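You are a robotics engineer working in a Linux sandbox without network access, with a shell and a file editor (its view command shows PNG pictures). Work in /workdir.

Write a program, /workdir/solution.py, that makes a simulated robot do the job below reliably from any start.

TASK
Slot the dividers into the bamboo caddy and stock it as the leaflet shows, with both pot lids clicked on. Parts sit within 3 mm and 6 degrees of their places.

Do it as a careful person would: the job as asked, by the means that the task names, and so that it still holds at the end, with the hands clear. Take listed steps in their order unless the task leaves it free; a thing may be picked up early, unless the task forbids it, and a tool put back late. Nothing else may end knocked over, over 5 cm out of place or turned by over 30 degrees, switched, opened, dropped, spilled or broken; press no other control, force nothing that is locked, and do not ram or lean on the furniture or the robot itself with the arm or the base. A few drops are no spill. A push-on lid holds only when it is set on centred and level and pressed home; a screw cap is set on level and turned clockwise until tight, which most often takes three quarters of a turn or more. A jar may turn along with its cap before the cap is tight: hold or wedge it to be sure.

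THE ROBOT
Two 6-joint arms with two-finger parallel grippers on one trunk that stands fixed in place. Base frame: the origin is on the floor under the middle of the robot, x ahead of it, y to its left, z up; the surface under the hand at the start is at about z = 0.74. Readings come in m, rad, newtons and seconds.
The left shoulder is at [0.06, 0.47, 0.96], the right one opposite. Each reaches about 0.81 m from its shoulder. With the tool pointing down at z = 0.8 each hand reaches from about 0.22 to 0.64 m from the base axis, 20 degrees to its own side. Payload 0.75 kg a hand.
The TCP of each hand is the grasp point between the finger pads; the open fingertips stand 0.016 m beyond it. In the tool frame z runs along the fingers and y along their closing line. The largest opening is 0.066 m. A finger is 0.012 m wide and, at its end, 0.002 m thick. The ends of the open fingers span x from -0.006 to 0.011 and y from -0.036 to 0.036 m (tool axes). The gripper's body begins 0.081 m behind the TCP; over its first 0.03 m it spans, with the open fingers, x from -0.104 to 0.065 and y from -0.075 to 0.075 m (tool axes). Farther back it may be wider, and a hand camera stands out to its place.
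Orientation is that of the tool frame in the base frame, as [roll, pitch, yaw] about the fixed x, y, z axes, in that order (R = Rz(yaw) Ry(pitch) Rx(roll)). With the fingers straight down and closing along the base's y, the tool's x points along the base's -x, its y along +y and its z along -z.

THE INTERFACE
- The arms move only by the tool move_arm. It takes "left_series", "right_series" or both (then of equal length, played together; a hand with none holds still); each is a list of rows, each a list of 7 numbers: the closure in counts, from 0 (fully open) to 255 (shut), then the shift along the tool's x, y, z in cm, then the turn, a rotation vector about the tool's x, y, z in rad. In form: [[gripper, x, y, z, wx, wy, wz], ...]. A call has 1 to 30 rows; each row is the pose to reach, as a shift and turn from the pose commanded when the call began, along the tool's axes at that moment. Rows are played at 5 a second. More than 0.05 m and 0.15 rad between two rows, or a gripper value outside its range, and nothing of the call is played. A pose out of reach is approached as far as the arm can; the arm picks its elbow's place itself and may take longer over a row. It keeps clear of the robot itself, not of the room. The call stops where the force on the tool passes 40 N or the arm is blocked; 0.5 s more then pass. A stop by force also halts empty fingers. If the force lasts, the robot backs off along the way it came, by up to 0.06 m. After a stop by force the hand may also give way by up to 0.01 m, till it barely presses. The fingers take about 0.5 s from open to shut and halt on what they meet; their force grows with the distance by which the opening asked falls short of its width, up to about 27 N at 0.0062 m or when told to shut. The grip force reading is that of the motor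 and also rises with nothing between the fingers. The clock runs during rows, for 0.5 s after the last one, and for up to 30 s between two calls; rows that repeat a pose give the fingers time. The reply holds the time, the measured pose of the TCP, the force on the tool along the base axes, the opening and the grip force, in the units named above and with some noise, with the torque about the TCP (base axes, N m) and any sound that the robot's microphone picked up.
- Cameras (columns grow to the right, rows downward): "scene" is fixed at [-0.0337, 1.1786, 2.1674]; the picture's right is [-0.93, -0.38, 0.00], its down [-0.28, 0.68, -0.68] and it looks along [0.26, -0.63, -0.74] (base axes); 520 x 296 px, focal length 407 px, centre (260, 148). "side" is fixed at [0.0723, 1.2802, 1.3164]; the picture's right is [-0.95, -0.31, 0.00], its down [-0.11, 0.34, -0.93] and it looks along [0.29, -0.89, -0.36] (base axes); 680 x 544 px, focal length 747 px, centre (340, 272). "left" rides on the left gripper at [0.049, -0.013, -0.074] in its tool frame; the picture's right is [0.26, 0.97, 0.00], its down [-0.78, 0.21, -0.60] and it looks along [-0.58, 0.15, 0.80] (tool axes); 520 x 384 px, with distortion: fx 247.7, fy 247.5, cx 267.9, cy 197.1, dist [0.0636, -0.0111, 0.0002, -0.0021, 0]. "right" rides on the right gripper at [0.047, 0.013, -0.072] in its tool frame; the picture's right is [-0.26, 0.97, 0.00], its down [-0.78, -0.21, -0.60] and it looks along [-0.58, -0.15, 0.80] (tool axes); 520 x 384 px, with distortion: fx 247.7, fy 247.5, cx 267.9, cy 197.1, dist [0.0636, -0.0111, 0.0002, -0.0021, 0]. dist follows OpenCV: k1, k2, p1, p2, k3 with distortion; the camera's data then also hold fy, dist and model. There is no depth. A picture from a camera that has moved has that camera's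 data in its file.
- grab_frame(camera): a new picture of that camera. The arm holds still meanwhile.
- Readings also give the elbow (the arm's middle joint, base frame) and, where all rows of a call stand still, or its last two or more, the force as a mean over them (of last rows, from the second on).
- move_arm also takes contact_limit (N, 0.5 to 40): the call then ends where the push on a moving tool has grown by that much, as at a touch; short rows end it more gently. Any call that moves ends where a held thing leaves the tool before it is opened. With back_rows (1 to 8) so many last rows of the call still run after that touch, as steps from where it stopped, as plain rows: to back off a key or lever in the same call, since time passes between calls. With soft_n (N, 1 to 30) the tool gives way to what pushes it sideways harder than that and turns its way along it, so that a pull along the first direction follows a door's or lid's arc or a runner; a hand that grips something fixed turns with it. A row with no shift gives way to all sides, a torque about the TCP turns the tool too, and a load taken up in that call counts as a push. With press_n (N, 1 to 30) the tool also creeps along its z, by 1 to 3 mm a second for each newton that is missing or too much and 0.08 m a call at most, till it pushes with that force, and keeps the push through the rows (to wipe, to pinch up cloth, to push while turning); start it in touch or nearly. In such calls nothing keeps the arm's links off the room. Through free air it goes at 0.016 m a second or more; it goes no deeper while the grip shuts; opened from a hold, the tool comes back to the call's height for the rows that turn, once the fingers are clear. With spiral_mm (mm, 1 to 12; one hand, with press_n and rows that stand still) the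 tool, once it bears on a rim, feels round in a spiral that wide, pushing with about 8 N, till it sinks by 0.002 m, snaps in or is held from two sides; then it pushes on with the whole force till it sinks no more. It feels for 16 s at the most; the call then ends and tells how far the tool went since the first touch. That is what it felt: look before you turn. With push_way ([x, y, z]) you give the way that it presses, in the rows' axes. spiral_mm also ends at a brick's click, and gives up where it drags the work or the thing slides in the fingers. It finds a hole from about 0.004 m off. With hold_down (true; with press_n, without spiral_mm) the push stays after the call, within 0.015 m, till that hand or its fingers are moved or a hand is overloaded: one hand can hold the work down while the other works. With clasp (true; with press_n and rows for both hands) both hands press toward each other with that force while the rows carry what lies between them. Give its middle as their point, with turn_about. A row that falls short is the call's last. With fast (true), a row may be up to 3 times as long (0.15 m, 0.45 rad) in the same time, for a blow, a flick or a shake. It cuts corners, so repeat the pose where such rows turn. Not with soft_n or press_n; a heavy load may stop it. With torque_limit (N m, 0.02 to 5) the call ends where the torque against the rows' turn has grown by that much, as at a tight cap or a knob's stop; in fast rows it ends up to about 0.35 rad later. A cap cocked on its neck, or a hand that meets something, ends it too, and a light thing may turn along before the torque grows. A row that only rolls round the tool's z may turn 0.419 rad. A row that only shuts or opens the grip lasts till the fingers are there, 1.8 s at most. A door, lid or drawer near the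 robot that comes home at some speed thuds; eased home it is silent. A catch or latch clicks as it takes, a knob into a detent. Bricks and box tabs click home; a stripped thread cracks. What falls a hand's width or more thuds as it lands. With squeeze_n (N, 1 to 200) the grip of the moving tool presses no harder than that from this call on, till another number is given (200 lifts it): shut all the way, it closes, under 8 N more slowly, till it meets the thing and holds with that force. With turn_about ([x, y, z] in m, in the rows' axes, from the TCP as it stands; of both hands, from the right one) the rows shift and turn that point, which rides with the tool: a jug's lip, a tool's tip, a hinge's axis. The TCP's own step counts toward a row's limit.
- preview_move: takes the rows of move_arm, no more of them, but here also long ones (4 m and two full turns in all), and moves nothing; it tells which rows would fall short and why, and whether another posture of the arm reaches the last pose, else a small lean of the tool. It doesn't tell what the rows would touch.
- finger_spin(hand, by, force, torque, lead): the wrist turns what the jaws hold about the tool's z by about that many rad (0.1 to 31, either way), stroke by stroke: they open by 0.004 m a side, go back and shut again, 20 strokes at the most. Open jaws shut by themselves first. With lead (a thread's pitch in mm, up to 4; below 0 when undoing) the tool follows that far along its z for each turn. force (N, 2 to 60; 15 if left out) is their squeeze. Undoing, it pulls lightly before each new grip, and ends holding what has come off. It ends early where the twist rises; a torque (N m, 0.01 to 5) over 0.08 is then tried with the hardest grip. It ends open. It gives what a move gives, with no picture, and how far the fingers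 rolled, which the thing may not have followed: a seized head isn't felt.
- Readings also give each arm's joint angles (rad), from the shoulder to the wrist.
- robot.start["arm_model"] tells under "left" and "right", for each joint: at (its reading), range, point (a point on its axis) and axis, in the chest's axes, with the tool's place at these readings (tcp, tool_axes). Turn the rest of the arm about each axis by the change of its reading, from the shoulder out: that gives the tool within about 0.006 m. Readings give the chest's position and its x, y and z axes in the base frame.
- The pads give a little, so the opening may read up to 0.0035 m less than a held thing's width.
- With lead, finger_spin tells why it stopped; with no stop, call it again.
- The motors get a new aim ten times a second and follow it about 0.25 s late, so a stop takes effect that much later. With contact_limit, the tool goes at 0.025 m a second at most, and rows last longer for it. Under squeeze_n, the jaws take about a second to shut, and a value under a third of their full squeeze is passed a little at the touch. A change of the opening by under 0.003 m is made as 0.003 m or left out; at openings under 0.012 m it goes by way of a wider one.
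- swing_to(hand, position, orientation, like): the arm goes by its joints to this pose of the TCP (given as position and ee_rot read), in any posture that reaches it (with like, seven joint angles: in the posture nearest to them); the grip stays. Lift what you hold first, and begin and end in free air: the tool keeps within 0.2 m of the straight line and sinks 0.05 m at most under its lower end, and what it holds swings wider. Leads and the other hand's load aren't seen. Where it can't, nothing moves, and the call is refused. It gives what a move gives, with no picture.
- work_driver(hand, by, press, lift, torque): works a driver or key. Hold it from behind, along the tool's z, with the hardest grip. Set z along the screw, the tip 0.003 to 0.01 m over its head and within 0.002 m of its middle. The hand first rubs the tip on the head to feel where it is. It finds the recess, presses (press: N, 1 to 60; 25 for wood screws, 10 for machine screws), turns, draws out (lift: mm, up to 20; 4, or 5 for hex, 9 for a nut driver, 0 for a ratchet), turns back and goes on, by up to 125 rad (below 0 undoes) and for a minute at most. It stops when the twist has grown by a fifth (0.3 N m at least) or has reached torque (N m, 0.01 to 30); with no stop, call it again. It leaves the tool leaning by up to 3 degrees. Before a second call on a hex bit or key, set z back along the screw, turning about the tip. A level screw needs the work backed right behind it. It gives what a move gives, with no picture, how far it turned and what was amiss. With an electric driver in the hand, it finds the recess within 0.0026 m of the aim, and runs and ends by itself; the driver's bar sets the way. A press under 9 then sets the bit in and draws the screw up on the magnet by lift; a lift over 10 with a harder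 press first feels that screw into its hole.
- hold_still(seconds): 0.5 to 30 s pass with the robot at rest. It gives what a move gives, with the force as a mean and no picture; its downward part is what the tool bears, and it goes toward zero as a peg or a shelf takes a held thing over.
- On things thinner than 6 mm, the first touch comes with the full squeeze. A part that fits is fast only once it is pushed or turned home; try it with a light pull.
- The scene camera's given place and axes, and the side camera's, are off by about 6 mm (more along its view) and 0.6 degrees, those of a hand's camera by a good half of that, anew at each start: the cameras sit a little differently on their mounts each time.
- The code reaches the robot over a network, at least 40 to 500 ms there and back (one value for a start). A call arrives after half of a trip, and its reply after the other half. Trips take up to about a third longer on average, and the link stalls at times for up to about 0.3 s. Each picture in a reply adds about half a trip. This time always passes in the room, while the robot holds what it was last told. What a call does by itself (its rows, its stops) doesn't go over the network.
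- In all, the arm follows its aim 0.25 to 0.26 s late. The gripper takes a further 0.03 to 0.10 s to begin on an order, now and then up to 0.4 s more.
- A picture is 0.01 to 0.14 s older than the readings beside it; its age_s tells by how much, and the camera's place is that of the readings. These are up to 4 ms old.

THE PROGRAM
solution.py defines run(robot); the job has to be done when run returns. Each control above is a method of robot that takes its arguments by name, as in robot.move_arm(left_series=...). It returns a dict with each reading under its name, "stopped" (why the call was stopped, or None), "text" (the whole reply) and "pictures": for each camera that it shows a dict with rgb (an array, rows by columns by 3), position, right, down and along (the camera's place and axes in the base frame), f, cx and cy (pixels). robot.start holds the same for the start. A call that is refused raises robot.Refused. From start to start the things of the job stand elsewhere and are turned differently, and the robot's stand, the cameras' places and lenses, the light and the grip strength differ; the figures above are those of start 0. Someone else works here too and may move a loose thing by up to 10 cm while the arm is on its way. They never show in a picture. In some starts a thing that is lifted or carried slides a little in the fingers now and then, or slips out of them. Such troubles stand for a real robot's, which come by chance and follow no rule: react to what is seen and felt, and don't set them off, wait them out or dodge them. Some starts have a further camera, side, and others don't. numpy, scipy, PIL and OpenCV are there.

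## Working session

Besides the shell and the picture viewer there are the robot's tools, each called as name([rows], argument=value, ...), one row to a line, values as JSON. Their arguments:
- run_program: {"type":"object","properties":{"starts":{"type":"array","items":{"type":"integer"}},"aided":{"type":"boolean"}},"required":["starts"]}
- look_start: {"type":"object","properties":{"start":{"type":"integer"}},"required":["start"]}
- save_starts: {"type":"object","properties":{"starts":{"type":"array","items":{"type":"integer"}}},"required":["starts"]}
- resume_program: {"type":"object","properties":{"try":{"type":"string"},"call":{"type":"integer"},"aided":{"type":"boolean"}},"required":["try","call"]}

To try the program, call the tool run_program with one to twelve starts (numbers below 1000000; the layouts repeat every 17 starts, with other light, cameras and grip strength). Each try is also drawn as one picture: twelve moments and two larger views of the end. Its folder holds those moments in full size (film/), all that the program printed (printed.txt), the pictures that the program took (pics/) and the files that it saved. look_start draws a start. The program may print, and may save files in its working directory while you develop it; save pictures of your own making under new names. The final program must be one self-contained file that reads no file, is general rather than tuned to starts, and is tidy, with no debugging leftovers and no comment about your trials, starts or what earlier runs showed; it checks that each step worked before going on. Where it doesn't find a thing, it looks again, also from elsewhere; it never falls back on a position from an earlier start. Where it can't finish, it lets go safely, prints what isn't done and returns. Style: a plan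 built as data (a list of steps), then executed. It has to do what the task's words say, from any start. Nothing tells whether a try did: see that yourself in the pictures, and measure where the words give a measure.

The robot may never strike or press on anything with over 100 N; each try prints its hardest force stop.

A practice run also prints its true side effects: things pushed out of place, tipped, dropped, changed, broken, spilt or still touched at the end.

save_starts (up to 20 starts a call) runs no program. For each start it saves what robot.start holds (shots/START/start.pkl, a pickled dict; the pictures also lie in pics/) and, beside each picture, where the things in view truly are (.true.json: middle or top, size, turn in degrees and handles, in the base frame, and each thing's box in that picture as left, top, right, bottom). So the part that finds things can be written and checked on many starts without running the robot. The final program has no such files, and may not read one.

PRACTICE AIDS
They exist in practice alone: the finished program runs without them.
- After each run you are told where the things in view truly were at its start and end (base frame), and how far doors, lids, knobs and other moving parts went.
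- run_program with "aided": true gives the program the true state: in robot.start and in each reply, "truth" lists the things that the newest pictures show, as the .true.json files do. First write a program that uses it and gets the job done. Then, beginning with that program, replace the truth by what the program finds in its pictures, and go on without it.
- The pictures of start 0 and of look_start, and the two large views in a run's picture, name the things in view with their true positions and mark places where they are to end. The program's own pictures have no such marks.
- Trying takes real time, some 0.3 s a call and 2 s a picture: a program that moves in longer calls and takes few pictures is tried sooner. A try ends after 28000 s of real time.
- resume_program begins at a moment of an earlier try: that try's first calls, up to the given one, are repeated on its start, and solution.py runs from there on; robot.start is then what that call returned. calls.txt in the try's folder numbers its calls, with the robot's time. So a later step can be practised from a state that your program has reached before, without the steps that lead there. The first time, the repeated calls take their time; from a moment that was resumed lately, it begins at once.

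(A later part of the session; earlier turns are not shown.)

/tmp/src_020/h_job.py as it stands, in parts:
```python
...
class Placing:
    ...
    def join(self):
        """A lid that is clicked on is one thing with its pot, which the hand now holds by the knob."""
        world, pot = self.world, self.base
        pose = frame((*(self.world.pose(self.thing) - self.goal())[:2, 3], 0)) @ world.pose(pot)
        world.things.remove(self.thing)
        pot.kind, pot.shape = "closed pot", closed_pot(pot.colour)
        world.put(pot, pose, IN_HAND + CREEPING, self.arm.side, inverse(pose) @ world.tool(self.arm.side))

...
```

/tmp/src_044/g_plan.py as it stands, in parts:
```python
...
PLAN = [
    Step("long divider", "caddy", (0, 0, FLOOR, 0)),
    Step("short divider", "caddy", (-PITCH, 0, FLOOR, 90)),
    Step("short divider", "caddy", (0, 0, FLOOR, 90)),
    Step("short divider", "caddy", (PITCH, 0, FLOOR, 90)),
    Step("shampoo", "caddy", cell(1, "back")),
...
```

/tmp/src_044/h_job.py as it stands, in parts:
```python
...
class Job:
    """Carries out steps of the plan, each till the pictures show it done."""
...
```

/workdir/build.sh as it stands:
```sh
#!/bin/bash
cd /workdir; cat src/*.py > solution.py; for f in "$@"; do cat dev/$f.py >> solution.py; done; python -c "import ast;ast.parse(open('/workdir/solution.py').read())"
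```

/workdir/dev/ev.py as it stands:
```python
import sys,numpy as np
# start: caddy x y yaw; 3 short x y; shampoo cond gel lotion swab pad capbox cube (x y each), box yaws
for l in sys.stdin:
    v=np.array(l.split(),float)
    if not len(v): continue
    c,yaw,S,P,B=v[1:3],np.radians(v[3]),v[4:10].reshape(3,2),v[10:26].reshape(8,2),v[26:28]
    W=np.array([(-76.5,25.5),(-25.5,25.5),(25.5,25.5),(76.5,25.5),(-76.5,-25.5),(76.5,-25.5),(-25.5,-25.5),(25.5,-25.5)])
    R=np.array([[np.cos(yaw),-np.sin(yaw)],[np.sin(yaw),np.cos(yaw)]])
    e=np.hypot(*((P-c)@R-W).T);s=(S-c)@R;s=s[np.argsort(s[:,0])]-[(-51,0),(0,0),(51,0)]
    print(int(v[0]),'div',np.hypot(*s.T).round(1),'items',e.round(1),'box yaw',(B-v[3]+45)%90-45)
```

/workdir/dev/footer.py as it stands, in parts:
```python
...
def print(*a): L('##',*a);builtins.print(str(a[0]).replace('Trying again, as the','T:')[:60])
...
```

run_program(starts=[34010,34011,34012,34013,34014,34015,34016,34000,34005,34009])

```text
start 34010: the program ran to its end; ended at 1675 s after 776 calls; force stops 0; side effects: none; picture: runs/044_start34010/film.png
truly, at the start (base frame, m): bamboo caddy middle [0.379, -0.019, 0.762], turned -90.0 degrees; long divider middle [0.227, 0.028, 0.764], turned -97.0 degrees; short divider middle [0.246, 0.211, 0.764], turned -100.0 degrees; short divider middle [0.285, 0.204, 0.764], turned -100.0 degrees; short divider middle [0.325, 0.197, 0.764], turned -100.0 degrees; mini shampoo middle [0.578, -0.055, 0.785], turned 55.0 degrees; mini conditioner middle [0.523, 0.076, 0.785], turned -101.0 degrees; mini shower gel middle [0.238, -0.134, 0.785], turned -95.0 degrees; mini lotion middle [0.445, -0.215, 0.785], turned 65.0 degrees; swab pot middle [0.538, 0.164, 0.769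], turned -127.0 degrees; cotton pad pot middle [0.438, 0.316, 0.769], turned 80.0 degrees; shower cap box middle [0.504, -0.39, 0.77], turned 171.0 degrees; bath cube box middle [0.48, -0.08, 0.77], turned -13.0 degrees; pot lid middle [0.251, 0.327, 0.754], turned -149.0 degrees; pot lid middle [0.428, 0.433, 0.754], turned -26.0 degrees; slotted rest middle [0.285, 0.204, 0.748], turned -100.0 degrees
truly, at the end (base frame, m): bamboo caddy middle [0.379, -0.022, 0.762], turned -89.0 degrees; long divider middle [0.379, -0.022, 0.766], turned 91.0 degrees; short divider middle [0.38, -0.074, 0.766], turned -179.0 degrees; short divider middle [0.379, -0.022, 0.766], turned -179.0 degrees; short divider middle [0.379, 0.029, 0.766], turned -180.0 degrees; mini shampoo middle [0.405, 0.055, 0.793], turned 56.0 degrees; mini conditioner middle [0.403, 0.003, 0.793], turned -130.0 degrees; mini shower gel middle [0.406, -0.047, 0.793], turned -124.0 degrees; mini lotion middle [0.406, -0.099, 0.793], turned 81.0 degrees; swab pot middle [0.352, 0.055, 0.777], turned -156.0 degrees; cotton pad pot middle [0.355, -0.098, 0.777], turned 77.0 degrees; shower cap box middle [0.353, 0.004, 0.778], turned -179.0 degrees; bath cube box middle [0.355, -0.049, 0.778], turned -1.0 degrees; pot lid middle [0.352, 0.055, 0.813], turned 168.0 degrees; pot lid middle [0.355, -0.098, 0.813], turned -33.0 degrees; slotted rest middle [0.283, 0.205, 0.748], turned -99.0 degrees
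Trying again, as the lid 1 isn't where it was.
The caddy is stocked and both lids are clicked on.

start 34011: the program ran to its end; ended at 2130 s after 1096 calls; force stops 0; side effects: none; picture: runs/044_start34011/film.png
truly, at the start (base frame, m): bamboo caddy middle [0.439, 0.055, 0.762], turned 96.0 degrees; long divider middle [0.297, 0.063, 0.764], turned -63.0 degrees; short divider middle [0.295, 0.36, 0.764], turned -91.0 degrees; short divider middle [0.335, 0.36, 0.764], turned -91.0 degrees; short divider middle [0.375, 0.359, 0.764], turned -91.0 degrees; mini shampoo middle [0.578, 0.029, 0.785], turned -113.0 degrees; mini conditioner middle [0.599, 0.13, 0.785], turned -23.0 degrees; mini shower gel middle [0.248, -0.198, 0.785], turned 174.0 degrees; mini lotion middle [0.466, -0.13, 0.785], turned -101.0 degrees; swab pot middle [0.379, 0.448, 0.769], turned 89.0 degrees; cotton pad pot middle [0.474, 0.381, 0.769], turned 107.0 degrees; shower cap box middle [0.379, -0.251, 0.77], turned 130.0 degrees; bath cube box middle [0.628, -0.292, 0.77], turned 106.0 degrees; pot lid middle [0.594, 0.22, 0.754], turned 120.0 degrees; pot lid middle [0.305, 0.489, 0.754], turned -21.0 degrees; slotted rest middle [0.297, 0.063, 0.748], turned -63.0 degrees
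truly, at the end (base frame, m): bamboo caddy middle [0.437, 0.057, 0.762], turned 95.0 degrees; long divider middle [0.437, 0.057, 0.766], turned -85.0 degrees; short divider middle [0.432, 0.108, 0.766], turned -175.0 degrees; short divider middle [0.437, 0.057, 0.766], turned -175.0 degrees; short divider middle [0.441, 0.006, 0.766], turned -175.0 degrees; mini shampoo middle [0.418, -0.022, 0.793], turned -154.0 degrees; mini conditioner middle [0.413, 0.029, 0.793], turned -50.0 degrees; mini shower gel middle [0.409, 0.08, 0.793], turned 164.0 degrees; mini lotion middle [0.405, 0.131, 0.793], turned -41.0 degrees; swab pot middle [0.47, -0.016, 0.777], turned 50.0 degrees; cotton pad pot middle [0.455, 0.135, 0.777], turned 22.0 degrees; shower cap box middle [0.464, 0.033, 0.778], turned -175.0 degrees; bath cube box middle [0.461, 0.084, 0.778], turned -86.0 degrees; pot lid middle [0.47, -0.016, 0.813], turned 111.0 degrees; pot lid middle [0.455, 0.135, 0.813], turned -122.0 degrees; slotted rest middle [0.334, 0.36, 0.748], turned -91.0 degrees
Trying again, as the bath cube box isn't where it was.
The caddy is stocked and both lids are clicked on.

start 34012: the program ran to its end; ended at 3134 s after 1427 calls; force stops 0; side effects: none; picture: runs/044_start34012/film.png
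truly, at the start (base frame, m): bamboo caddy middle [0.473, -0.006, 0.762], turned -80.0 degrees; long divider middle [0.341, -0.002, 0.764], turned -90.0 degrees; short divider middle [0.375, 0.239, 0.764], turned -101.0 degrees; short divider middle [0.415, 0.231, 0.764], turned -101.0 degrees; short divider middle [0.454, 0.224, 0.764], turned -101.0 degrees; mini shampoo middle [0.284, -0.065, 0.785], turned 2.0 degrees; mini conditioner middle [0.45, -0.418, 0.785], turned -16.0 degrees; mini shower gel middle [0.407, -0.267, 0.785], turned -129.0 degrees; mini lotion middle [0.602, -0.216, 0.785], turned -87.0 degrees; swab pot middle [0.62, 0.225, 0.769], turned 122.0 degrees; cotton pad pot middle [0.585, 0.157, 0.769], turned 98.0 degrees; shower cap box middle [0.596, 0.021, 0.77], turned -179.0 degrees; bath cube box middle [0.339, -0.359, 0.77], turned -114.0 degrees; pot lid middle [0.324, 0.37, 0.754], turned -108.0 degrees; pot lid middle [0.477, 0.337, 0.754], turned 96.0 degrees; slotted rest middle [0.341, -0.002, 0.748], turned -90.0 degrees
truly, at the end (base frame, m): bamboo caddy middle [0.474, -0.005, 0.762], turned -80.0 degrees; long divider middle [0.475, -0.005, 0.766], turned -80.0 degrees; short divider middle [0.483, -0.055, 0.766], turned -170.0 degrees; short divider middle [0.474, -0.005, 0.766], turned -170.0 degrees; short divider middle [0.466, 0.045, 0.766], turned -170.0 degrees; mini shampoo middle [0.487, 0.075, 0.793], turned 23.0 degrees; mini conditioner middle [0.495, 0.024, 0.793], turned 9.0 degrees; mini shower gel middle [0.504, -0.026, 0.793], turned -139.0 degrees; mini lotion middle [0.514, -0.074, 0.793], turned -67.0 degrees; swab pot middle [0.436, 0.066, 0.777], turned 102.0 degrees; cotton pad pot middle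 [0.463, -0.085, 0.777], turned 19.0 degrees; shower cap box middle [0.446, 0.015, 0.778], turned 99.0 degrees; bath cube box middle [0.454, -0.034, 0.778], turned -80.0 degrees; pot lid middle [0.463, -0.085, 0.813], turned -110.0 degrees; pot lid middle [0.436, 0.066, 0.813], turned 53.0 degrees; slotted rest middle [0.411, 0.233, 0.748], turned -101.0 degrees
Trying again, as the right arm was stopped: stopped in row 6 (right hand): the held thing left the tool; the commanded pose is now the measured one.
The caddy is stocked and both lids are clicked on.

start 34013: the program ran to its end; ended at 1720 s after 865 calls; force stops 0; side effects: none; picture: runs/044_start34013/film.png
truly, at the start (base frame, m): bamboo caddy middle [0.466, -0.084, 0.762], turned 102.0 degrees; long divider middle [0.274, -0.147, 0.764], turned -71.0 degrees; short divider middle [0.375, 0.217, 0.764], turned -114.0 degrees; short divider middle [0.411, 0.201, 0.764], turned -114.0 degrees; short divider middle [0.448, 0.184, 0.764], turned -114.0 degrees; mini shampoo middle [0.587, -0.081, 0.785], turned 89.0 degrees; mini conditioner middle [0.597, -0.171, 0.785], turned -156.0 degrees; mini shower gel middle [0.411, -0.43, 0.785], turned -11.0 degrees; mini lotion middle [0.42, -0.357, 0.785], turned -35.0 degrees; swab pot middle [0.337, 0.367, 0.769], turned 126.0 degrees; cotton pad pot middle [0.637, 0.205, 0.769], turned 95.0 degrees; shower cap box middle [0.604, -0.394, 0.77], turned -68.0 degrees; bath cube box middle [0.579, -0.261, 0.77], turned 30.0 degrees; pot lid middle [0.27, -0.005, 0.754], turned -80.0 degrees; pot lid middle [0.601, 0.07, 0.754], turned -166.0 degrees; slotted rest middle [0.274, -0.147, 0.748], turned -71.0 degrees
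truly, at the end (base frame, m): bamboo caddy middle [0.474, -0.076, 0.762], turned 101.0 degrees; long divider middle [0.473, -0.076, 0.766], turned -79.0 degrees; short divider middle [0.464, -0.026, 0.766], turned -169.0 degrees; short divider middle [0.473, -0.076, 0.766], turned -169.0 degrees; short divider middle [0.483, -0.126, 0.766], turned -169.0 degrees; mini shampoo middle [0.463, -0.155, 0.793], turned 70.0 degrees; mini conditioner middle [0.452, -0.106, 0.793], turned -99.0 degrees; mini shower gel middle [0.442, -0.055, 0.793], turned -14.0 degrees; mini lotion middle [0.434, -0.005, 0.793], turned -39.0 degrees; swab pot middle [0.514, -0.146, 0.777], turned 131.0 degrees; cotton pad pot middle [0.483, 0.005, 0.777], turned 59.0 degrees; shower cap box middle [0.502, -0.095, 0.778], turned -79.0 degrees; bath cube box middle [0.492, -0.046, 0.778], turned 10.0 degrees; pot lid middle [0.483, 0.005, 0.813], turned -45.0 degrees; pot lid middle [0.514, -0.146, 0.813], turned 115.0 degrees; slotted rest middle [0.413, 0.2, 0.748], turned -113.0 degrees
The caddy is stocked and both lids are clicked on.

start 34014: the program ran to its end; ended at 2044 s after 960 calls; force stops 0; side effects: none; picture: runs/044_start34014/film.png
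truly, at the start (base frame, m): bamboo caddy middle [0.403, 0.032, 0.762], turned 103.0 degrees; long divider middle [0.266, 0.134, 0.764], turned -100.0 degrees; short divider middle [0.213, 0.337, 0.764], turned -82.0 degrees; short divider middle [0.252, 0.342, 0.764], turned -82.0 degrees; short divider middle [0.292, 0.348, 0.764], turned -82.0 degrees; mini shampoo middle [0.427, -0.185, 0.785], turned 48.0 degrees; mini conditioner middle [0.486, -0.274, 0.785], turned -46.0 degrees; mini shower gel middle [0.53, -0.139, 0.785], turned -22.0 degrees; mini lotion middle [0.577, -0.035, 0.785], turned 16.0 degrees; swab pot middle [0.43, 0.283, 0.769], turned 146.0 degrees; cotton pad pot middle [0.48, 0.206, 0.769], turned -30.0 degrees; shower cap box middle [0.539, 0.124, 0.77], turned 66.0 degrees; bath cube box middle [0.257, -0.161, 0.77], turned 136.0 degrees; pot lid middle [0.559, 0.288, 0.754], turned 138.0 degrees; pot lid middle [0.383, 0.472, 0.754], turned -132.0 degrees; slotted rest middle [0.266, 0.134, 0.748], turned -100.0 degrees
truly, at the end (base frame, m): bamboo caddy middle [0.405, 0.028, 0.762], turned 104.0 degrees; long divider middle [0.405, 0.028, 0.766], turned -76.0 degrees; short divider middle [0.393, 0.077, 0.766], turned -166.0 degrees; short divider middle [0.405, 0.028, 0.766], turned -166.0 degrees; short divider middle [0.417, -0.021, 0.766], turned -166.0 degrees; mini shampoo middle [0.399, -0.053, 0.793], turned 46.0 degrees; mini conditioner middle [0.385, -0.003, 0.793], turned -33.0 degrees; mini shower gel middle [0.374, 0.046, 0.793], turned 5.0 degrees; mini lotion middle [0.361, 0.096, 0.793], turned 15.0 degrees; swab pot middle [0.448, -0.042, 0.777], turned 129.0 degrees; cotton pad pot middle [0.41, 0.108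, 0.777], turned -47.0 degrees; shower cap box middle [0.435, 0.008, 0.778], turned 14.0 degrees; bath cube box middle [0.423, 0.059, 0.778], turned 104.0 degrees; pot lid middle [0.448, -0.042, 0.813], turned 135.0 degrees; pot lid middle [0.41, 0.108, 0.813], turned 137.0 degrees; slotted rest middle [0.253, 0.342, 0.748], turned -81.0 degrees
The caddy is stocked and both lids are clicked on.

start 34015: the program ran to its end; ended at 1839 s after 1017 calls; force stops 0; side effects: none; picture: runs/044_start34015/film.png
truly, at the start (base frame, m): bamboo caddy middle [0.516, -0.091, 0.762], turned 174.0 degrees; long divider middle [0.263, 0.076, 0.764], turned -87.0 degrees; short divider middle [0.253, 0.27, 0.764], turned -91.0 degrees; short divider middle [0.293, 0.269, 0.764], turned -91.0 degrees; short divider middle [0.333, 0.269, 0.764], turned -91.0 degrees; mini shampoo middle [0.281, -0.346, 0.785], turned 145.0 degrees; mini conditioner middle [0.431, -0.24, 0.785], turned -21.0 degrees; mini shower gel middle [0.661, -0.366, 0.785], turned -74.0 degrees; mini lotion middle [0.558, -0.26, 0.785], turned 149.0 degrees; swab pot middle [0.531, 0.084, 0.769], turned 54.0 degrees; cotton pad pot middle [0.583, 0.264, 0.769], turned -36.0 degrees; shower cap box middle [0.302, -0.166, 0.77], turned -145.0 degrees; bath cube box middle [0.37, 0.038, 0.77], turned -111.0 degrees; pot lid middle [0.386, 0.42, 0.754], turned 10.0 degrees; pot lid middle [0.573, 0.171, 0.754], turned 69.0 degrees; slotted rest middle [0.263, 0.076, 0.748], turned -87.0 degrees
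truly, at the end (base frame, m): bamboo caddy middle [0.52, -0.086, 0.762], turned 173.0 degrees; long divider middle [0.52, -0.086, 0.766], turned 173.0 degrees; short divider middle [0.47, -0.079, 0.766], turned -97.0 degrees; short divider middle [0.52, -0.086, 0.766], turned -97.0 degrees; short divider middle [0.571, -0.093, 0.766], turned -97.0 degrees; mini shampoo middle [0.593, -0.122, 0.793], turned 107.0 degrees; mini conditioner middle [0.541, -0.114, 0.793], turned 2.0 degrees; mini shower gel middle [0.491, -0.108, 0.793], turned -51.0 degrees; mini lotion middle [0.441, -0.1, 0.793], turned -169.0 degrees; swab pot middle [0.598, -0.07, 0.777], turned 78.0 degrees; cotton pad pot middle [0.447, -0.051, 0.777], turned 79.0 degrees; shower cap box middle [0.548, -0.065, 0.778], turned 173.0 degrees; bath cube box middle [0.498, -0.057, 0.778], turned -98.0 degrees; pot lid middle [0.447, -0.051, 0.813], turned 7.0 degrees; pot lid middle [0.598, -0.07, 0.813], turned 15.0 degrees; slotted rest middle [0.295, 0.269, 0.748], turned -91.0 degrees
Trying again, as the right arm was stopped: stopped in row 6 (right hand): the held thing left the tool; the commanded pose is now the measured one.
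Trying again, as the left arm was stopped: stopped in row 7 (left hand): the held thing left the tool; the commanded pose is now the measured one.
The caddy is stocked and both lids are clicked on.

start 34016: the program ran to its end; ended at 1791 s after 933 calls; force stops 0; side effects: none; picture: runs/044_start34016/film.png
truly, at the start (base frame, m): bamboo caddy middle [0.519, 0.114, 0.762], turned 110.0 degrees; long divider middle [0.342, 0.086, 0.764], turned -92.0 degrees; short divider middle [0.288, 0.308, 0.764], turned -99.0 degrees; short divider middle [0.328, 0.301, 0.764], turned -99.0 degrees; short divider middle [0.367, 0.295, 0.764], turned -99.0 degrees; mini shampoo middle [0.423, -0.167, 0.785], turned -166.0 degrees; mini conditioner middle [0.538, -0.192, 0.785], turned -1.0 degrees; mini shower gel middle [0.611, -0.062, 0.785], turned 20.0 degrees; mini lotion middle [0.424, -0.071, 0.785], turned -24.0 degrees; swab pot middle [0.388, 0.193, 0.769], turned 166.0 degrees; cotton pad pot middle [0.439, 0.284, 0.769], turned 158.0 degrees; shower cap box middle [0.354, -0.128, 0.77], turned 19.0 degrees; bath cube box middle [0.319, -0.246, 0.77], turned 47.0 degrees; pot lid middle [0.482, 0.378, 0.754], turned 95.0 degrees; pot lid middle [0.442, 0.498, 0.754], turned 40.0 degrees; slotted rest middle [0.342, 0.086, 0.748], turned -92.0 degrees
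truly, at the end (base frame, m): bamboo caddy middle [0.521, 0.109, 0.762], turned 110.0 degrees; long divider middle [0.521, 0.109, 0.766], turned -70.0 degrees; short divider middle [0.503, 0.157, 0.766], turned -160.0 degrees; short divider middle [0.521, 0.109, 0.766], turned -160.0 degrees; short divider middle [0.538, 0.061, 0.766], turned -160.0 degrees; mini shampoo middle [0.523, 0.029, 0.793], turned 170.0 degrees; mini conditioner middle [0.505, 0.077, 0.793], turned 34.0 degrees; mini shower gel middle [0.488, 0.126, 0.793], turned 40.0 degrees; mini lotion middle [0.471, 0.172, 0.793], turned -34.0 degrees; swab pot middle [0.57, 0.045, 0.777], turned -173.0 degrees; cotton pad pot middle [0.519, 0.191, 0.777], turned 177.0 degrees; shower cap box middle [0.553, 0.094, 0.778], turned 20.0 degrees; bath cube box middle [0.535, 0.143, 0.778], turned 110.0 degrees; pot lid middle [0.57, 0.045, 0.813], turned 105.0 degrees; pot lid middle [0.519, 0.191, 0.813], turned -31.0 degrees; slotted rest middle [0.325, 0.302, 0.748], turned -98.0 degrees
The caddy is stocked and both lids are clicked on.

start 34000: the program ran to its end; ended at 1636 s after 927 calls; force stops 0; side effects: none; picture: runs/044_start34000/film.png
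truly, at the start (base frame, m): bamboo caddy middle [0.489, 0.038, 0.762], turned 99.0 degrees; long divider middle [0.291, 0.063, 0.764], turned -89.0 degrees; short divider middle [0.28, 0.272, 0.764], turned -121.0 degrees; short divider middle [0.314, 0.251, 0.764], turned -121.0 degrees; short divider middle [0.349, 0.231, 0.764], turned -121.0 degrees; mini shampoo middle [0.395, -0.171, 0.785], turned 46.0 degrees; mini conditioner middle [0.519, -0.362, 0.785], turned 123.0 degrees; mini shower gel middle [0.42, -0.313, 0.785], turned -63.0 degrees; mini lotion middle [0.492, -0.219, 0.785], turned 17.0 degrees; swab pot middle [0.308, 0.453, 0.769], turned 145.0 degrees; cotton pad pot middle [0.542, 0.272, 0.769], turned -177.0 degrees; shower cap box middle [0.357, -0.003, 0.77], turned -101.0 degrees; bath cube box middle [0.337, -0.358, 0.77], turned 175.0 degrees; pot lid middle [0.485, 0.474, 0.754], turned -179.0 degrees; pot lid middle [0.369, 0.365, 0.754], turned 98.0 degrees; slotted rest middle [0.291, 0.063, 0.748], turned -89.0 degrees
truly, at the end (base frame, m): bamboo caddy middle [0.491, 0.044, 0.762], turned 99.0 degrees; long divider middle [0.49, 0.044, 0.766], turned -81.0 degrees; short divider middle [0.482, 0.094, 0.766], turned -171.0 degrees; short divider middle [0.49, 0.044, 0.766], turned -171.0 degrees; short divider middle [0.498, -0.006, 0.766], turned -171.0 degrees; mini shampoo middle [0.477, -0.035, 0.793], turned 71.0 degrees; mini conditioner middle [0.468, 0.015, 0.793], turned 147.0 degrees; mini shower gel middle [0.46, 0.065, 0.793], turned -55.0 degrees; mini lotion middle [0.453, 0.115, 0.793], turned 85.0 degrees; swab pot middle [0.528, -0.029, 0.777], turned 35.0 degrees; cotton pad pot middle [0.504, 0.123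, 0.777], turned 170.0 degrees; shower cap box middle [0.519, 0.023, 0.778], turned -81.0 degrees; bath cube box middle [0.511, 0.072, 0.778], turned -171.0 degrees; pot lid middle [0.504, 0.123, 0.813], turned 130.0 degrees; pot lid middle [0.528, -0.029, 0.813], turned 111.0 degrees; slotted rest middle [0.313, 0.253, 0.748], turned -121.0 degrees
Trying again, as the short divider 1 doesn't go in.
The caddy is stocked and both lids are clicked on.

start 34005: the program ran to its end; ended at 1794 s after 902 calls; force stops 0; side effects: none; picture: runs/044_start34005/film.png
truly, at the start (base frame, m): bamboo caddy middle [0.409, 0.08, 0.762], turned -90.0 degrees; long divider middle [0.218, 0.014, 0.764], turned -82.0 degrees; short divider middle [0.249, 0.365, 0.764], turned -116.0 degrees; short divider middle [0.285, 0.348, 0.764], turned -116.0 degrees; short divider middle [0.321, 0.33, 0.764], turned -116.0 degrees; mini shampoo middle [0.314, -0.335, 0.785], turned -9.0 degrees; mini conditioner middle [0.369, -0.077, 0.785], turned -70.0 degrees; mini shower gel middle [0.518, 0.048, 0.785], turned 13.0 degrees; mini lotion middle [0.441, -0.14, 0.785], turned 171.0 degrees; swab pot middle [0.539, 0.155, 0.769], turned 53.0 degrees; cotton pad pot middle [0.29, 0.15, 0.769], turned -83.0 degrees; shower cap box middle [0.507, -0.065, 0.77], turned -179.0 degrees; bath cube box middle [0.397, -0.221, 0.77], turned 85.0 degrees; pot lid middle [0.476, 0.31, 0.754], turned 150.0 degrees; pot lid middle [0.536, 0.233, 0.754], turned 176.0 degrees; slotted rest middle [0.218, 0.014, 0.748], turned -82.0 degrees
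truly, at the end (base frame, m): bamboo caddy middle [0.407, 0.082, 0.762], turned -90.0 degrees; long divider middle [0.408, 0.082, 0.766], turned -90.0 degrees; short divider middle [0.408, 0.032, 0.766], turned -180.0 degrees; short divider middle [0.408, 0.082, 0.766], turned -180.0 degrees; short divider middle [0.407, 0.133, 0.766], turned 180.0 degrees; mini shampoo middle [0.432, 0.158, 0.793], turned 20.0 degrees; mini conditioner middle [0.433, 0.108, 0.793], turned -87.0 degrees; mini shower gel middle [0.433, 0.056, 0.793], turned -1.0 degrees; mini lotion middle [0.432, 0.007, 0.793], turned 171.0 degrees; swab pot middle [0.38, 0.159, 0.777], turned 54.0 degrees; cotton pad pot middle [0.383, 0.005, 0.777], turned -115.0 degrees; shower cap box middle [0.381, 0.106, 0.778], turned 179.0 degrees; bath cube box middle [0.383, 0.055, 0.778], turned 90.0 degrees; pot lid middle [0.383, 0.005, 0.813], turned 105.0 degrees; pot lid middle [0.38, 0.159, 0.813], turned 147.0 degrees; slotted rest middle [0.283, 0.349, 0.748], turned -116.0 degrees
Trying again, as the shower cap box isn't where it was.
The caddy is stocked and both lids are clicked on.

start 34009: the program ran to its end; ended at 2248 s after 1061 calls; force stops 0; side effects: none; picture: runs/044_start34009/film.png
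truly, at the start (base frame, m): bamboo caddy middle [0.415, 0.154, 0.762], turned -95.0 degrees; long divider middle [0.229, 0.132, 0.764], turned -87.0 degrees; short divider middle [0.268, 0.362, 0.764], turned -92.0 degrees; short divider middle [0.308, 0.36, 0.764], turned -92.0 degrees; short divider middle [0.348, 0.359, 0.764], turned -92.0 degrees; mini shampoo middle [0.388, -0.123, 0.785], turned -76.0 degrees; mini conditioner middle [0.28, -0.209, 0.785], turned -95.0 degrees; mini shower gel middle [0.325, -0.298, 0.785], turned 55.0 degrees; mini lotion middle [0.545, 0.204, 0.785], turned -46.0 degrees; swab pot middle [0.493, 0.485, 0.769], turned 117.0 degrees; cotton pad pot middle [0.279, 0.564, 0.769], turned 71.0 degrees; shower cap box middle [0.28, -0.015, 0.77], turned 128.0 degrees; bath cube box middle [0.489, -0.183, 0.77], turned -149.0 degrees; pot lid middle [0.322, 0.491, 0.754], turned -44.0 degrees; pot lid middle [0.518, 0.34, 0.754], turned -175.0 degrees; slotted rest middle [0.308, 0.36, 0.748], turned -92.0 degrees
truly, at the end (base frame, m): bamboo caddy middle [0.415, 0.154, 0.762], turned -94.0 degrees; long divider middle [0.416, 0.153, 0.766], turned -94.0 degrees; short divider middle [0.412, 0.103, 0.766], turned 176.0 degrees; short divider middle [0.416, 0.153, 0.766], turned 176.0 degrees; short divider middle [0.419, 0.204, 0.766], turned 176.0 degrees; mini shampoo middle [0.445, 0.227, 0.793], turned -23.0 degrees; mini conditioner middle [0.443, 0.178, 0.793], turned -70.0 degrees; mini shower gel middle [0.44, 0.127, 0.793], turned 98.0 degrees; mini lotion middle [0.434, 0.076, 0.793], turned -67.0 degrees; swab pot middle [0.397, 0.232, 0.777], turned 70.0 degrees; cotton pad pot middle [0.384, 0.078, 0.777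], turned -22.0 degrees; shower cap box middle [0.392, 0.181, 0.778], turned 176.0 degrees; bath cube box middle [0.389, 0.13, 0.778], turned 176.0 degrees; pot lid middle [0.384, 0.078, 0.813], turned -137.0 degrees; pot lid middle [0.397, 0.232, 0.813], turned -177.0 degrees; slotted rest middle [0.307, 0.361, 0.748], turned -92.0 degrees
Trying again, as the fingers missed the shampoo.
The caddy is stocked and both lids are clicked on.
```

```bash
cd /workdir && python dev/ev.py <<'EOF'
34010 379 -22 -89  380 -74 379 -22 379 29  405 55 403 3 406 -47 406 -99 352 55 355 -98 353 4 355 -49 -179 -1
34011 437 57 95  432 108 437 57 441 6  418 -22 413 29 409 80 405 131 470 -16 455 135 464 33 461 84 -175 -86
34012 474 -5 -80  483 -55 474 -5 466 45  487 75 495 24 504 -26 514 -74 436 66 463 -85 446 15 454 -34 99 -80
34013 474 -76 101  464 -26 473 -76 483 -126  463 -155 452 -106 442 -55 434 -5 514 -146 483 5 502 -95 492 -46 -79 10
34014 405 28 104  393 77 405 28 417 -21  399 -53 385 -3 374 46 361 96 448 -42 410 108 435 8 423 59 14 104
34015 520 -86 173  470 -79 520 -86 571 -93  593 -122 541 -114 491 -108 441 -100 598 -70 447 -51 548 -65 498 -57 173 -98
34016 521 109 110  503 157 521 109 538 61  523 29 505 77 488 126 471 172 570 45 519 191 553 94 535 143 20 110
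34000 491 44 99  482 94 490 44 498 -6  477 -35 468 15 460 65 453 115 528 -29 504 123 519 23 511 72 -81 -171
34005 407 82 -90  408 32 408 82 407 133  432 158 433 108 433 56 432 7 380 159 383 5 381 106 383 55 179 90
34009 415 154 -94  412 103 416 153 419 204  445 227 443 178 440 127 434 76 397 232 384 78 392 181 389 130 176 176
EOF
```

```text
34010 div [0.9 0.  1. ] items [1.8 1.4 1.1 1.  1.  0.9 1.  1.5] box yaw [ 0. -2.]
34011 div [0.5 0.  0.6] items [0.6 0.9 0.4 0.1 1.4 0.9 1.  1. ] box yaw [ 0. -1.]
34012 div [0.9 0.  0.3] items [1.2 0.6 0.6 2.5 0.4 0.9 1.7 0.9] box yaw [-1.  0.]
34013 div [0.7 1.  0.3] items [1.1 1.8 2.3 0.9 0.4 1.8 2.2 2.2] box yaw [ 0. -1.]
34014 div [0.6 0.  0.6] items [0.6 1.4 0.6 0.8 2.  1.3 1.7 0.6] box yaw [0. 0.]
34015 div [0.9 0.  1. ] items [1.4 1.3 0.6 2.  1.  0.4 1.3 0.6] box yaw [ 0. -1.]
34016 div [0.4 0.  0.6] items [0.6 1.  1.8 0.2 1.4 1.4 0.7 1.8] box yaw [0. 0.]
34000 div [1.  1.  1.1] items [1.  1.8 1.8 1.  1.4 0.6 1.2 1.7] box yaw [0. 0.]
34005 div [0.  1.  1.4] items [0.7 0.7 0.7 1.6 1.6 1.6 1.6 2.1] box yaw [-1.  0.]
34009 div [1.  1.4 0.6] items [1.7 0.9 1.4 1.1 2.1 1.5 0.7 1.3] box yaw [0. 0.]
```

View /workdir/runs/044_start34012/film.png

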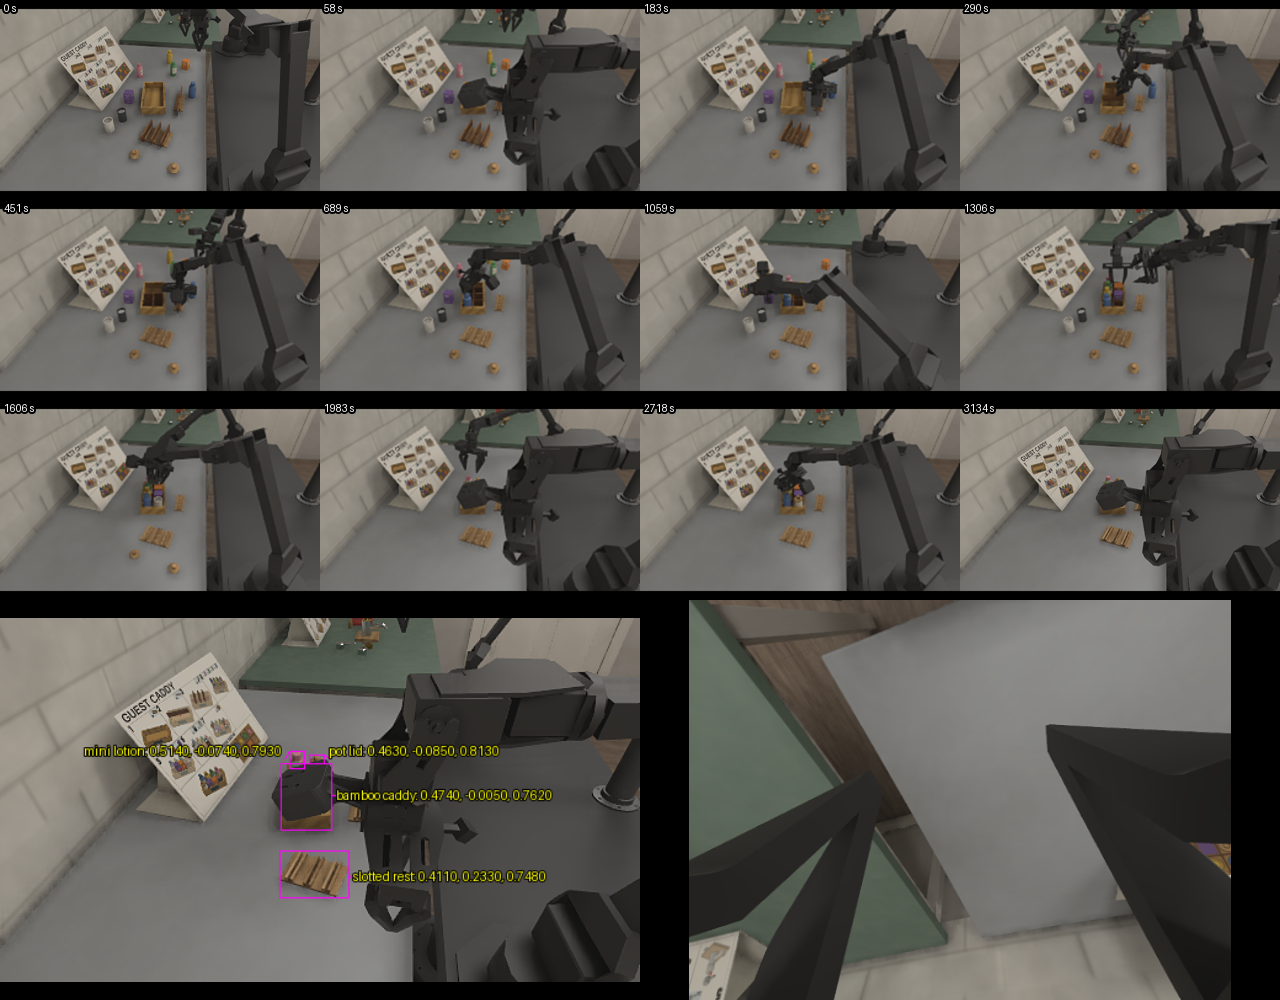

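```bash
cd /workdir && python - <<'EOF'
import glob,cv2,numpy as np
F=sorted(glob.glob('runs/044_start34012/pics/*.png'),key=lambda x:int(x.split('/')[-1].split('_')[0]))
print(len(F),''.join(f.split('_')[-1][0] for f in F[-170:]))
I=[]
for f in F[-144::6]:
    i=cv2.resize(cv2.imread(f),(260,192));cv2.putText(i,f.split('/')[-1][:-4],(5,14),0,.45,(0,0,255),1);I.append(i)
cv2.imwrite('/tmp/m.png',np.vstack([np.hstack(I[k:k+6]) for k in range(0,24,6)]))
EOF
```

```text
341 lrrrlrlllrrlrrrrllllllrllllrrrrlrllrrrrlrlllrrrrlrlllrrrrrllrllllrrrllrrrrlrllrrrrlrllrrlrllrrlrlllrrrllrrrlrllrrlrlllrrrllrrlrllrrlrllrrlrlllrrrllrrrlrlllrrrllrrlrlllrrr
```

View /tmp/m.png

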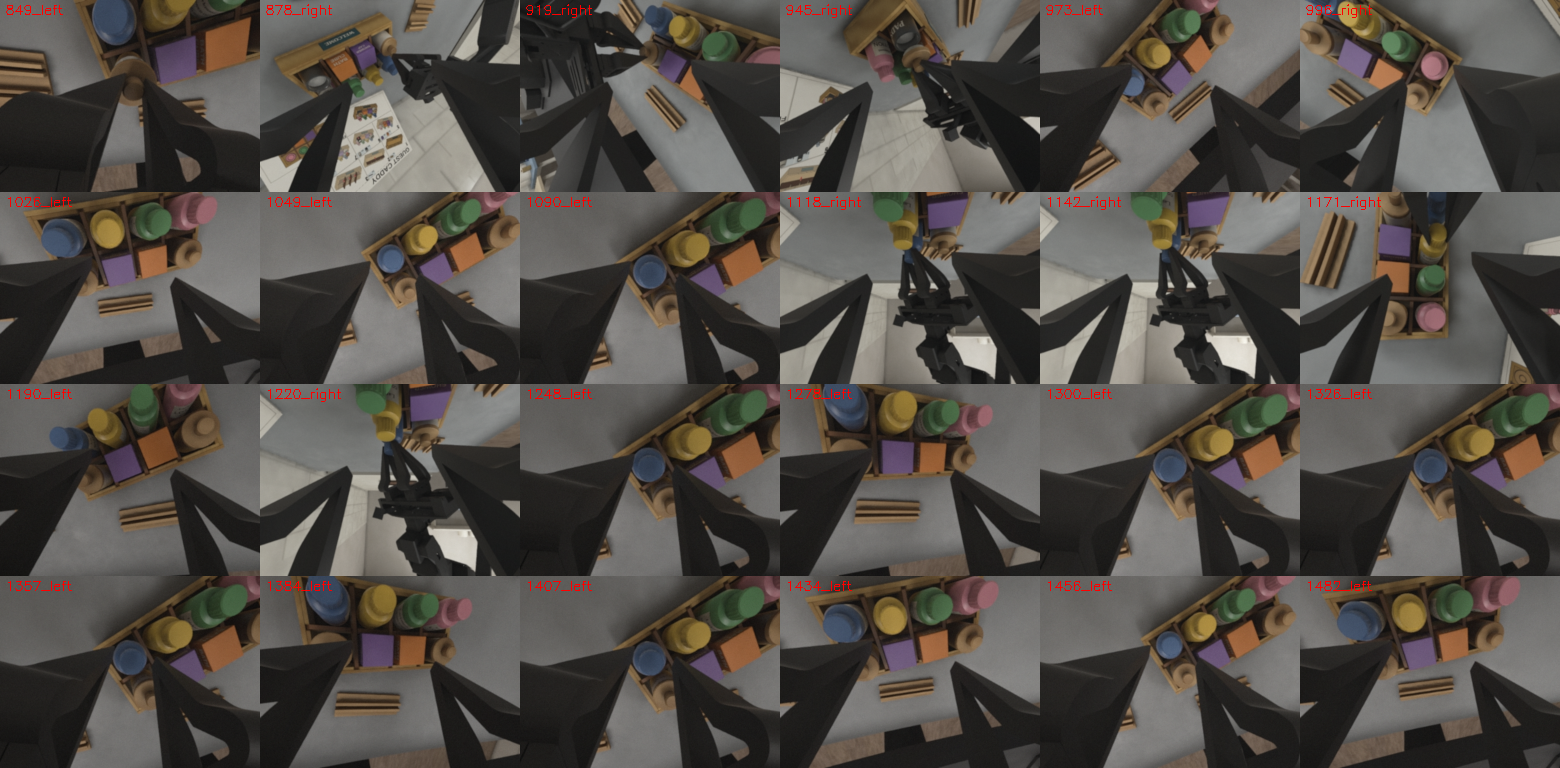

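```bash
cd /workdir && cat > dev/tight1.py <<'EOF'


# ======== practice: centre the end bottles again and again
ROUNDS=3
_ins=Job.inspect
def _i2(j):
    object.__setattr__(PLAN[4],'within',.3)
    return _ins(j)
Job.inspect=_i2
EOF
./build.sh footer tight1
```

```text
(no output)
```

run_program(starts=[34012,34011], aided=true)

```text
start 34012: the program ran to its end; ended at 2365 s after 1098 calls; force stops 0; side effects: none; picture: runs/045_start34012/film.png
truly, at the start (base frame, m): bamboo caddy middle [0.473, -0.006, 0.762], turned -80.0 degrees; long divider middle [0.341, -0.002, 0.764], turned -90.0 degrees; short divider middle [0.375, 0.239, 0.764], turned -101.0 degrees; short divider middle [0.415, 0.231, 0.764], turned -101.0 degrees; short divider middle [0.454, 0.224, 0.764], turned -101.0 degrees; mini shampoo middle [0.284, -0.065, 0.785], turned 2.0 degrees; mini conditioner middle [0.45, -0.418, 0.785], turned -16.0 degrees; mini shower gel middle [0.407, -0.267, 0.785], turned -129.0 degrees; mini lotion middle [0.602, -0.216, 0.785], turned -87.0 degrees; swab pot middle [0.62, 0.225, 0.769], turned 122.0 degrees; cotton pad pot middle [0.585, 0.157, 0.769], turned 98.0 degrees; shower cap box middle [0.596, 0.021, 0.77], turned -179.0 degrees; bath cube box middle [0.339, -0.359, 0.77], turned -114.0 degrees; pot lid middle [0.324, 0.37, 0.754], turned -108.0 degrees; pot lid middle [0.477, 0.337, 0.754], turned 96.0 degrees; slotted rest middle [0.341, -0.002, 0.748], turned -90.0 degrees
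truly, at the end (base frame, m): bamboo caddy middle [0.475, -0.005, 0.762], turned -79.0 degrees; long divider middle [0.476, -0.005, 0.766], turned -79.0 degrees; short divider middle [0.485, -0.055, 0.766], turned -170.0 degrees; short divider middle [0.476, -0.004, 0.766], turned -169.0 degrees; short divider middle [0.467, 0.045, 0.766], turned -169.0 degrees; mini shampoo middle [0.487, 0.074, 0.793], turned 27.0 degrees; mini conditioner middle [0.496, 0.026, 0.793], turned 10.0 degrees; mini shower gel middle [0.505, -0.025, 0.793], turned -137.0 degrees; mini lotion middle [0.514, -0.074, 0.793], turned -59.0 degrees; swab pot middle [0.435, 0.067, 0.777], turned 104.0 degrees; cotton pad pot middle [0.465, -0.085, 0.777], turned 18.0 degrees; shower cap box middle [0.446, 0.017, 0.778], turned 101.0 degrees; bath cube box middle [0.454, -0.034, 0.778], turned -79.0 degrees; pot lid middle [0.465, -0.085, 0.813], turned -110.0 degrees; pot lid middle [0.435, 0.067, 0.813], turned 49.0 degrees; slotted rest middle [0.412, 0.232, 0.748], turned -100.0 degrees
False 1.8/1.1 0.5/1.4 0.3/0.5 1.3/1.6 1.0/1.7 1.2/0.9 1.3/1.7 0.6/1.1
False 0.7/0.9 0.5/1.4 0.2/0.5 1.4/1.6 1.1/1.7 1.1/0.9 1.2/1.7 0.6/1.1
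False 1.4/1.2 0.6/1.4 0.2/0.5 1.3/1.6 1.2/1.7 1.1/0.9 1.3/1.7 0.6/1.1
The caddy is stocked and both lids are clicked on.
gap 15 elbow 40 calls 1098 clock 2364.5 cpu 180 wall 1832

start 34011: the program ran to its end; ended at 2111 s after 1124 calls; force stops 0; side effects: none; picture: runs/045_start34011/film.png
truly, at the start (base frame, m): bamboo caddy middle [0.439, 0.055, 0.762], turned 96.0 degrees; long divider middle [0.297, 0.063, 0.764], turned -63.0 degrees; short divider middle [0.295, 0.36, 0.764], turned -91.0 degrees; short divider middle [0.335, 0.36, 0.764], turned -91.0 degrees; short divider middle [0.375, 0.359, 0.764], turned -91.0 degrees; mini shampoo middle [0.578, 0.029, 0.785], turned -113.0 degrees; mini conditioner middle [0.599, 0.13, 0.785], turned -23.0 degrees; mini shower gel middle [0.248, -0.198, 0.785], turned 174.0 degrees; mini lotion middle [0.466, -0.13, 0.785], turned -101.0 degrees; swab pot middle [0.379, 0.448, 0.769], turned 89.0 degrees; cotton pad pot middle [0.474, 0.381, 0.769], turned 107.0 degrees; shower cap box middle [0.379, -0.251, 0.77], turned 130.0 degrees; bath cube box middle [0.628, -0.292, 0.77], turned 106.0 degrees; pot lid middle [0.594, 0.22, 0.754], turned 120.0 degrees; pot lid middle [0.305, 0.489, 0.754], turned -21.0 degrees; slotted rest middle [0.297, 0.063, 0.748], turned -63.0 degrees
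truly, at the end (base frame, m): bamboo caddy middle [0.442, 0.051, 0.762], turned 96.0 degrees; long divider middle [0.442, 0.051, 0.766], turned -84.0 degrees; short divider middle [0.437, 0.102, 0.766], turned -174.0 degrees; short divider middle [0.442, 0.051, 0.766], turned -174.0 degrees; short divider middle [0.447, 0.001, 0.766], turned -174.0 degrees; mini shampoo middle [0.424, -0.027, 0.793], turned -151.0 degrees; mini conditioner middle [0.418, 0.022, 0.793], turned -47.0 degrees; mini shower gel middle [0.414, 0.074, 0.793], turned 135.0 degrees; mini lotion middle [0.408, 0.125, 0.793], turned -50.0 degrees; swab pot middle [0.474, -0.022, 0.777], turned 51.0 degrees; cotton pad pot middle [0.458, 0.131, 0.777], turned 80.0 degrees; shower cap box middle [0.469, 0.03, 0.778], turned -174.0 degrees; bath cube box middle [0.465, 0.079, 0.778], turned -173.0 degrees; pot lid middle [0.474, -0.022, 0.813], turned 111.0 degrees; pot lid middle [0.458, 0.131, 0.813], turned -122.0 degrees; slotted rest middle [0.334, 0.36, 0.748], turned -91.0 degrees
T: bath cube box isn't where it was.
False 1.0/0.3 1.3/1.6 0.6/0.4 0.1/0.8 1.5/2.0 1.9/1.1 0.5/1.5 1.1/1.8
False 2.8/2.8 1.3/1.0 0.6/0.4 0.2/0.8 1.5/2.0 0.9/0.4 0.5/1.5 1.1/1.8
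False 0.7/1.1 1.3/1.6 0.6/0.4 0.2/0.8 1.5/2.0 0.9/0.4 0.5/1.5 1.0/1.7
The caddy is stocked and both lids are clicked on.
gap 15 elbow 39 calls 1124 clock 2110.9 cpu 179 wall 1726
```

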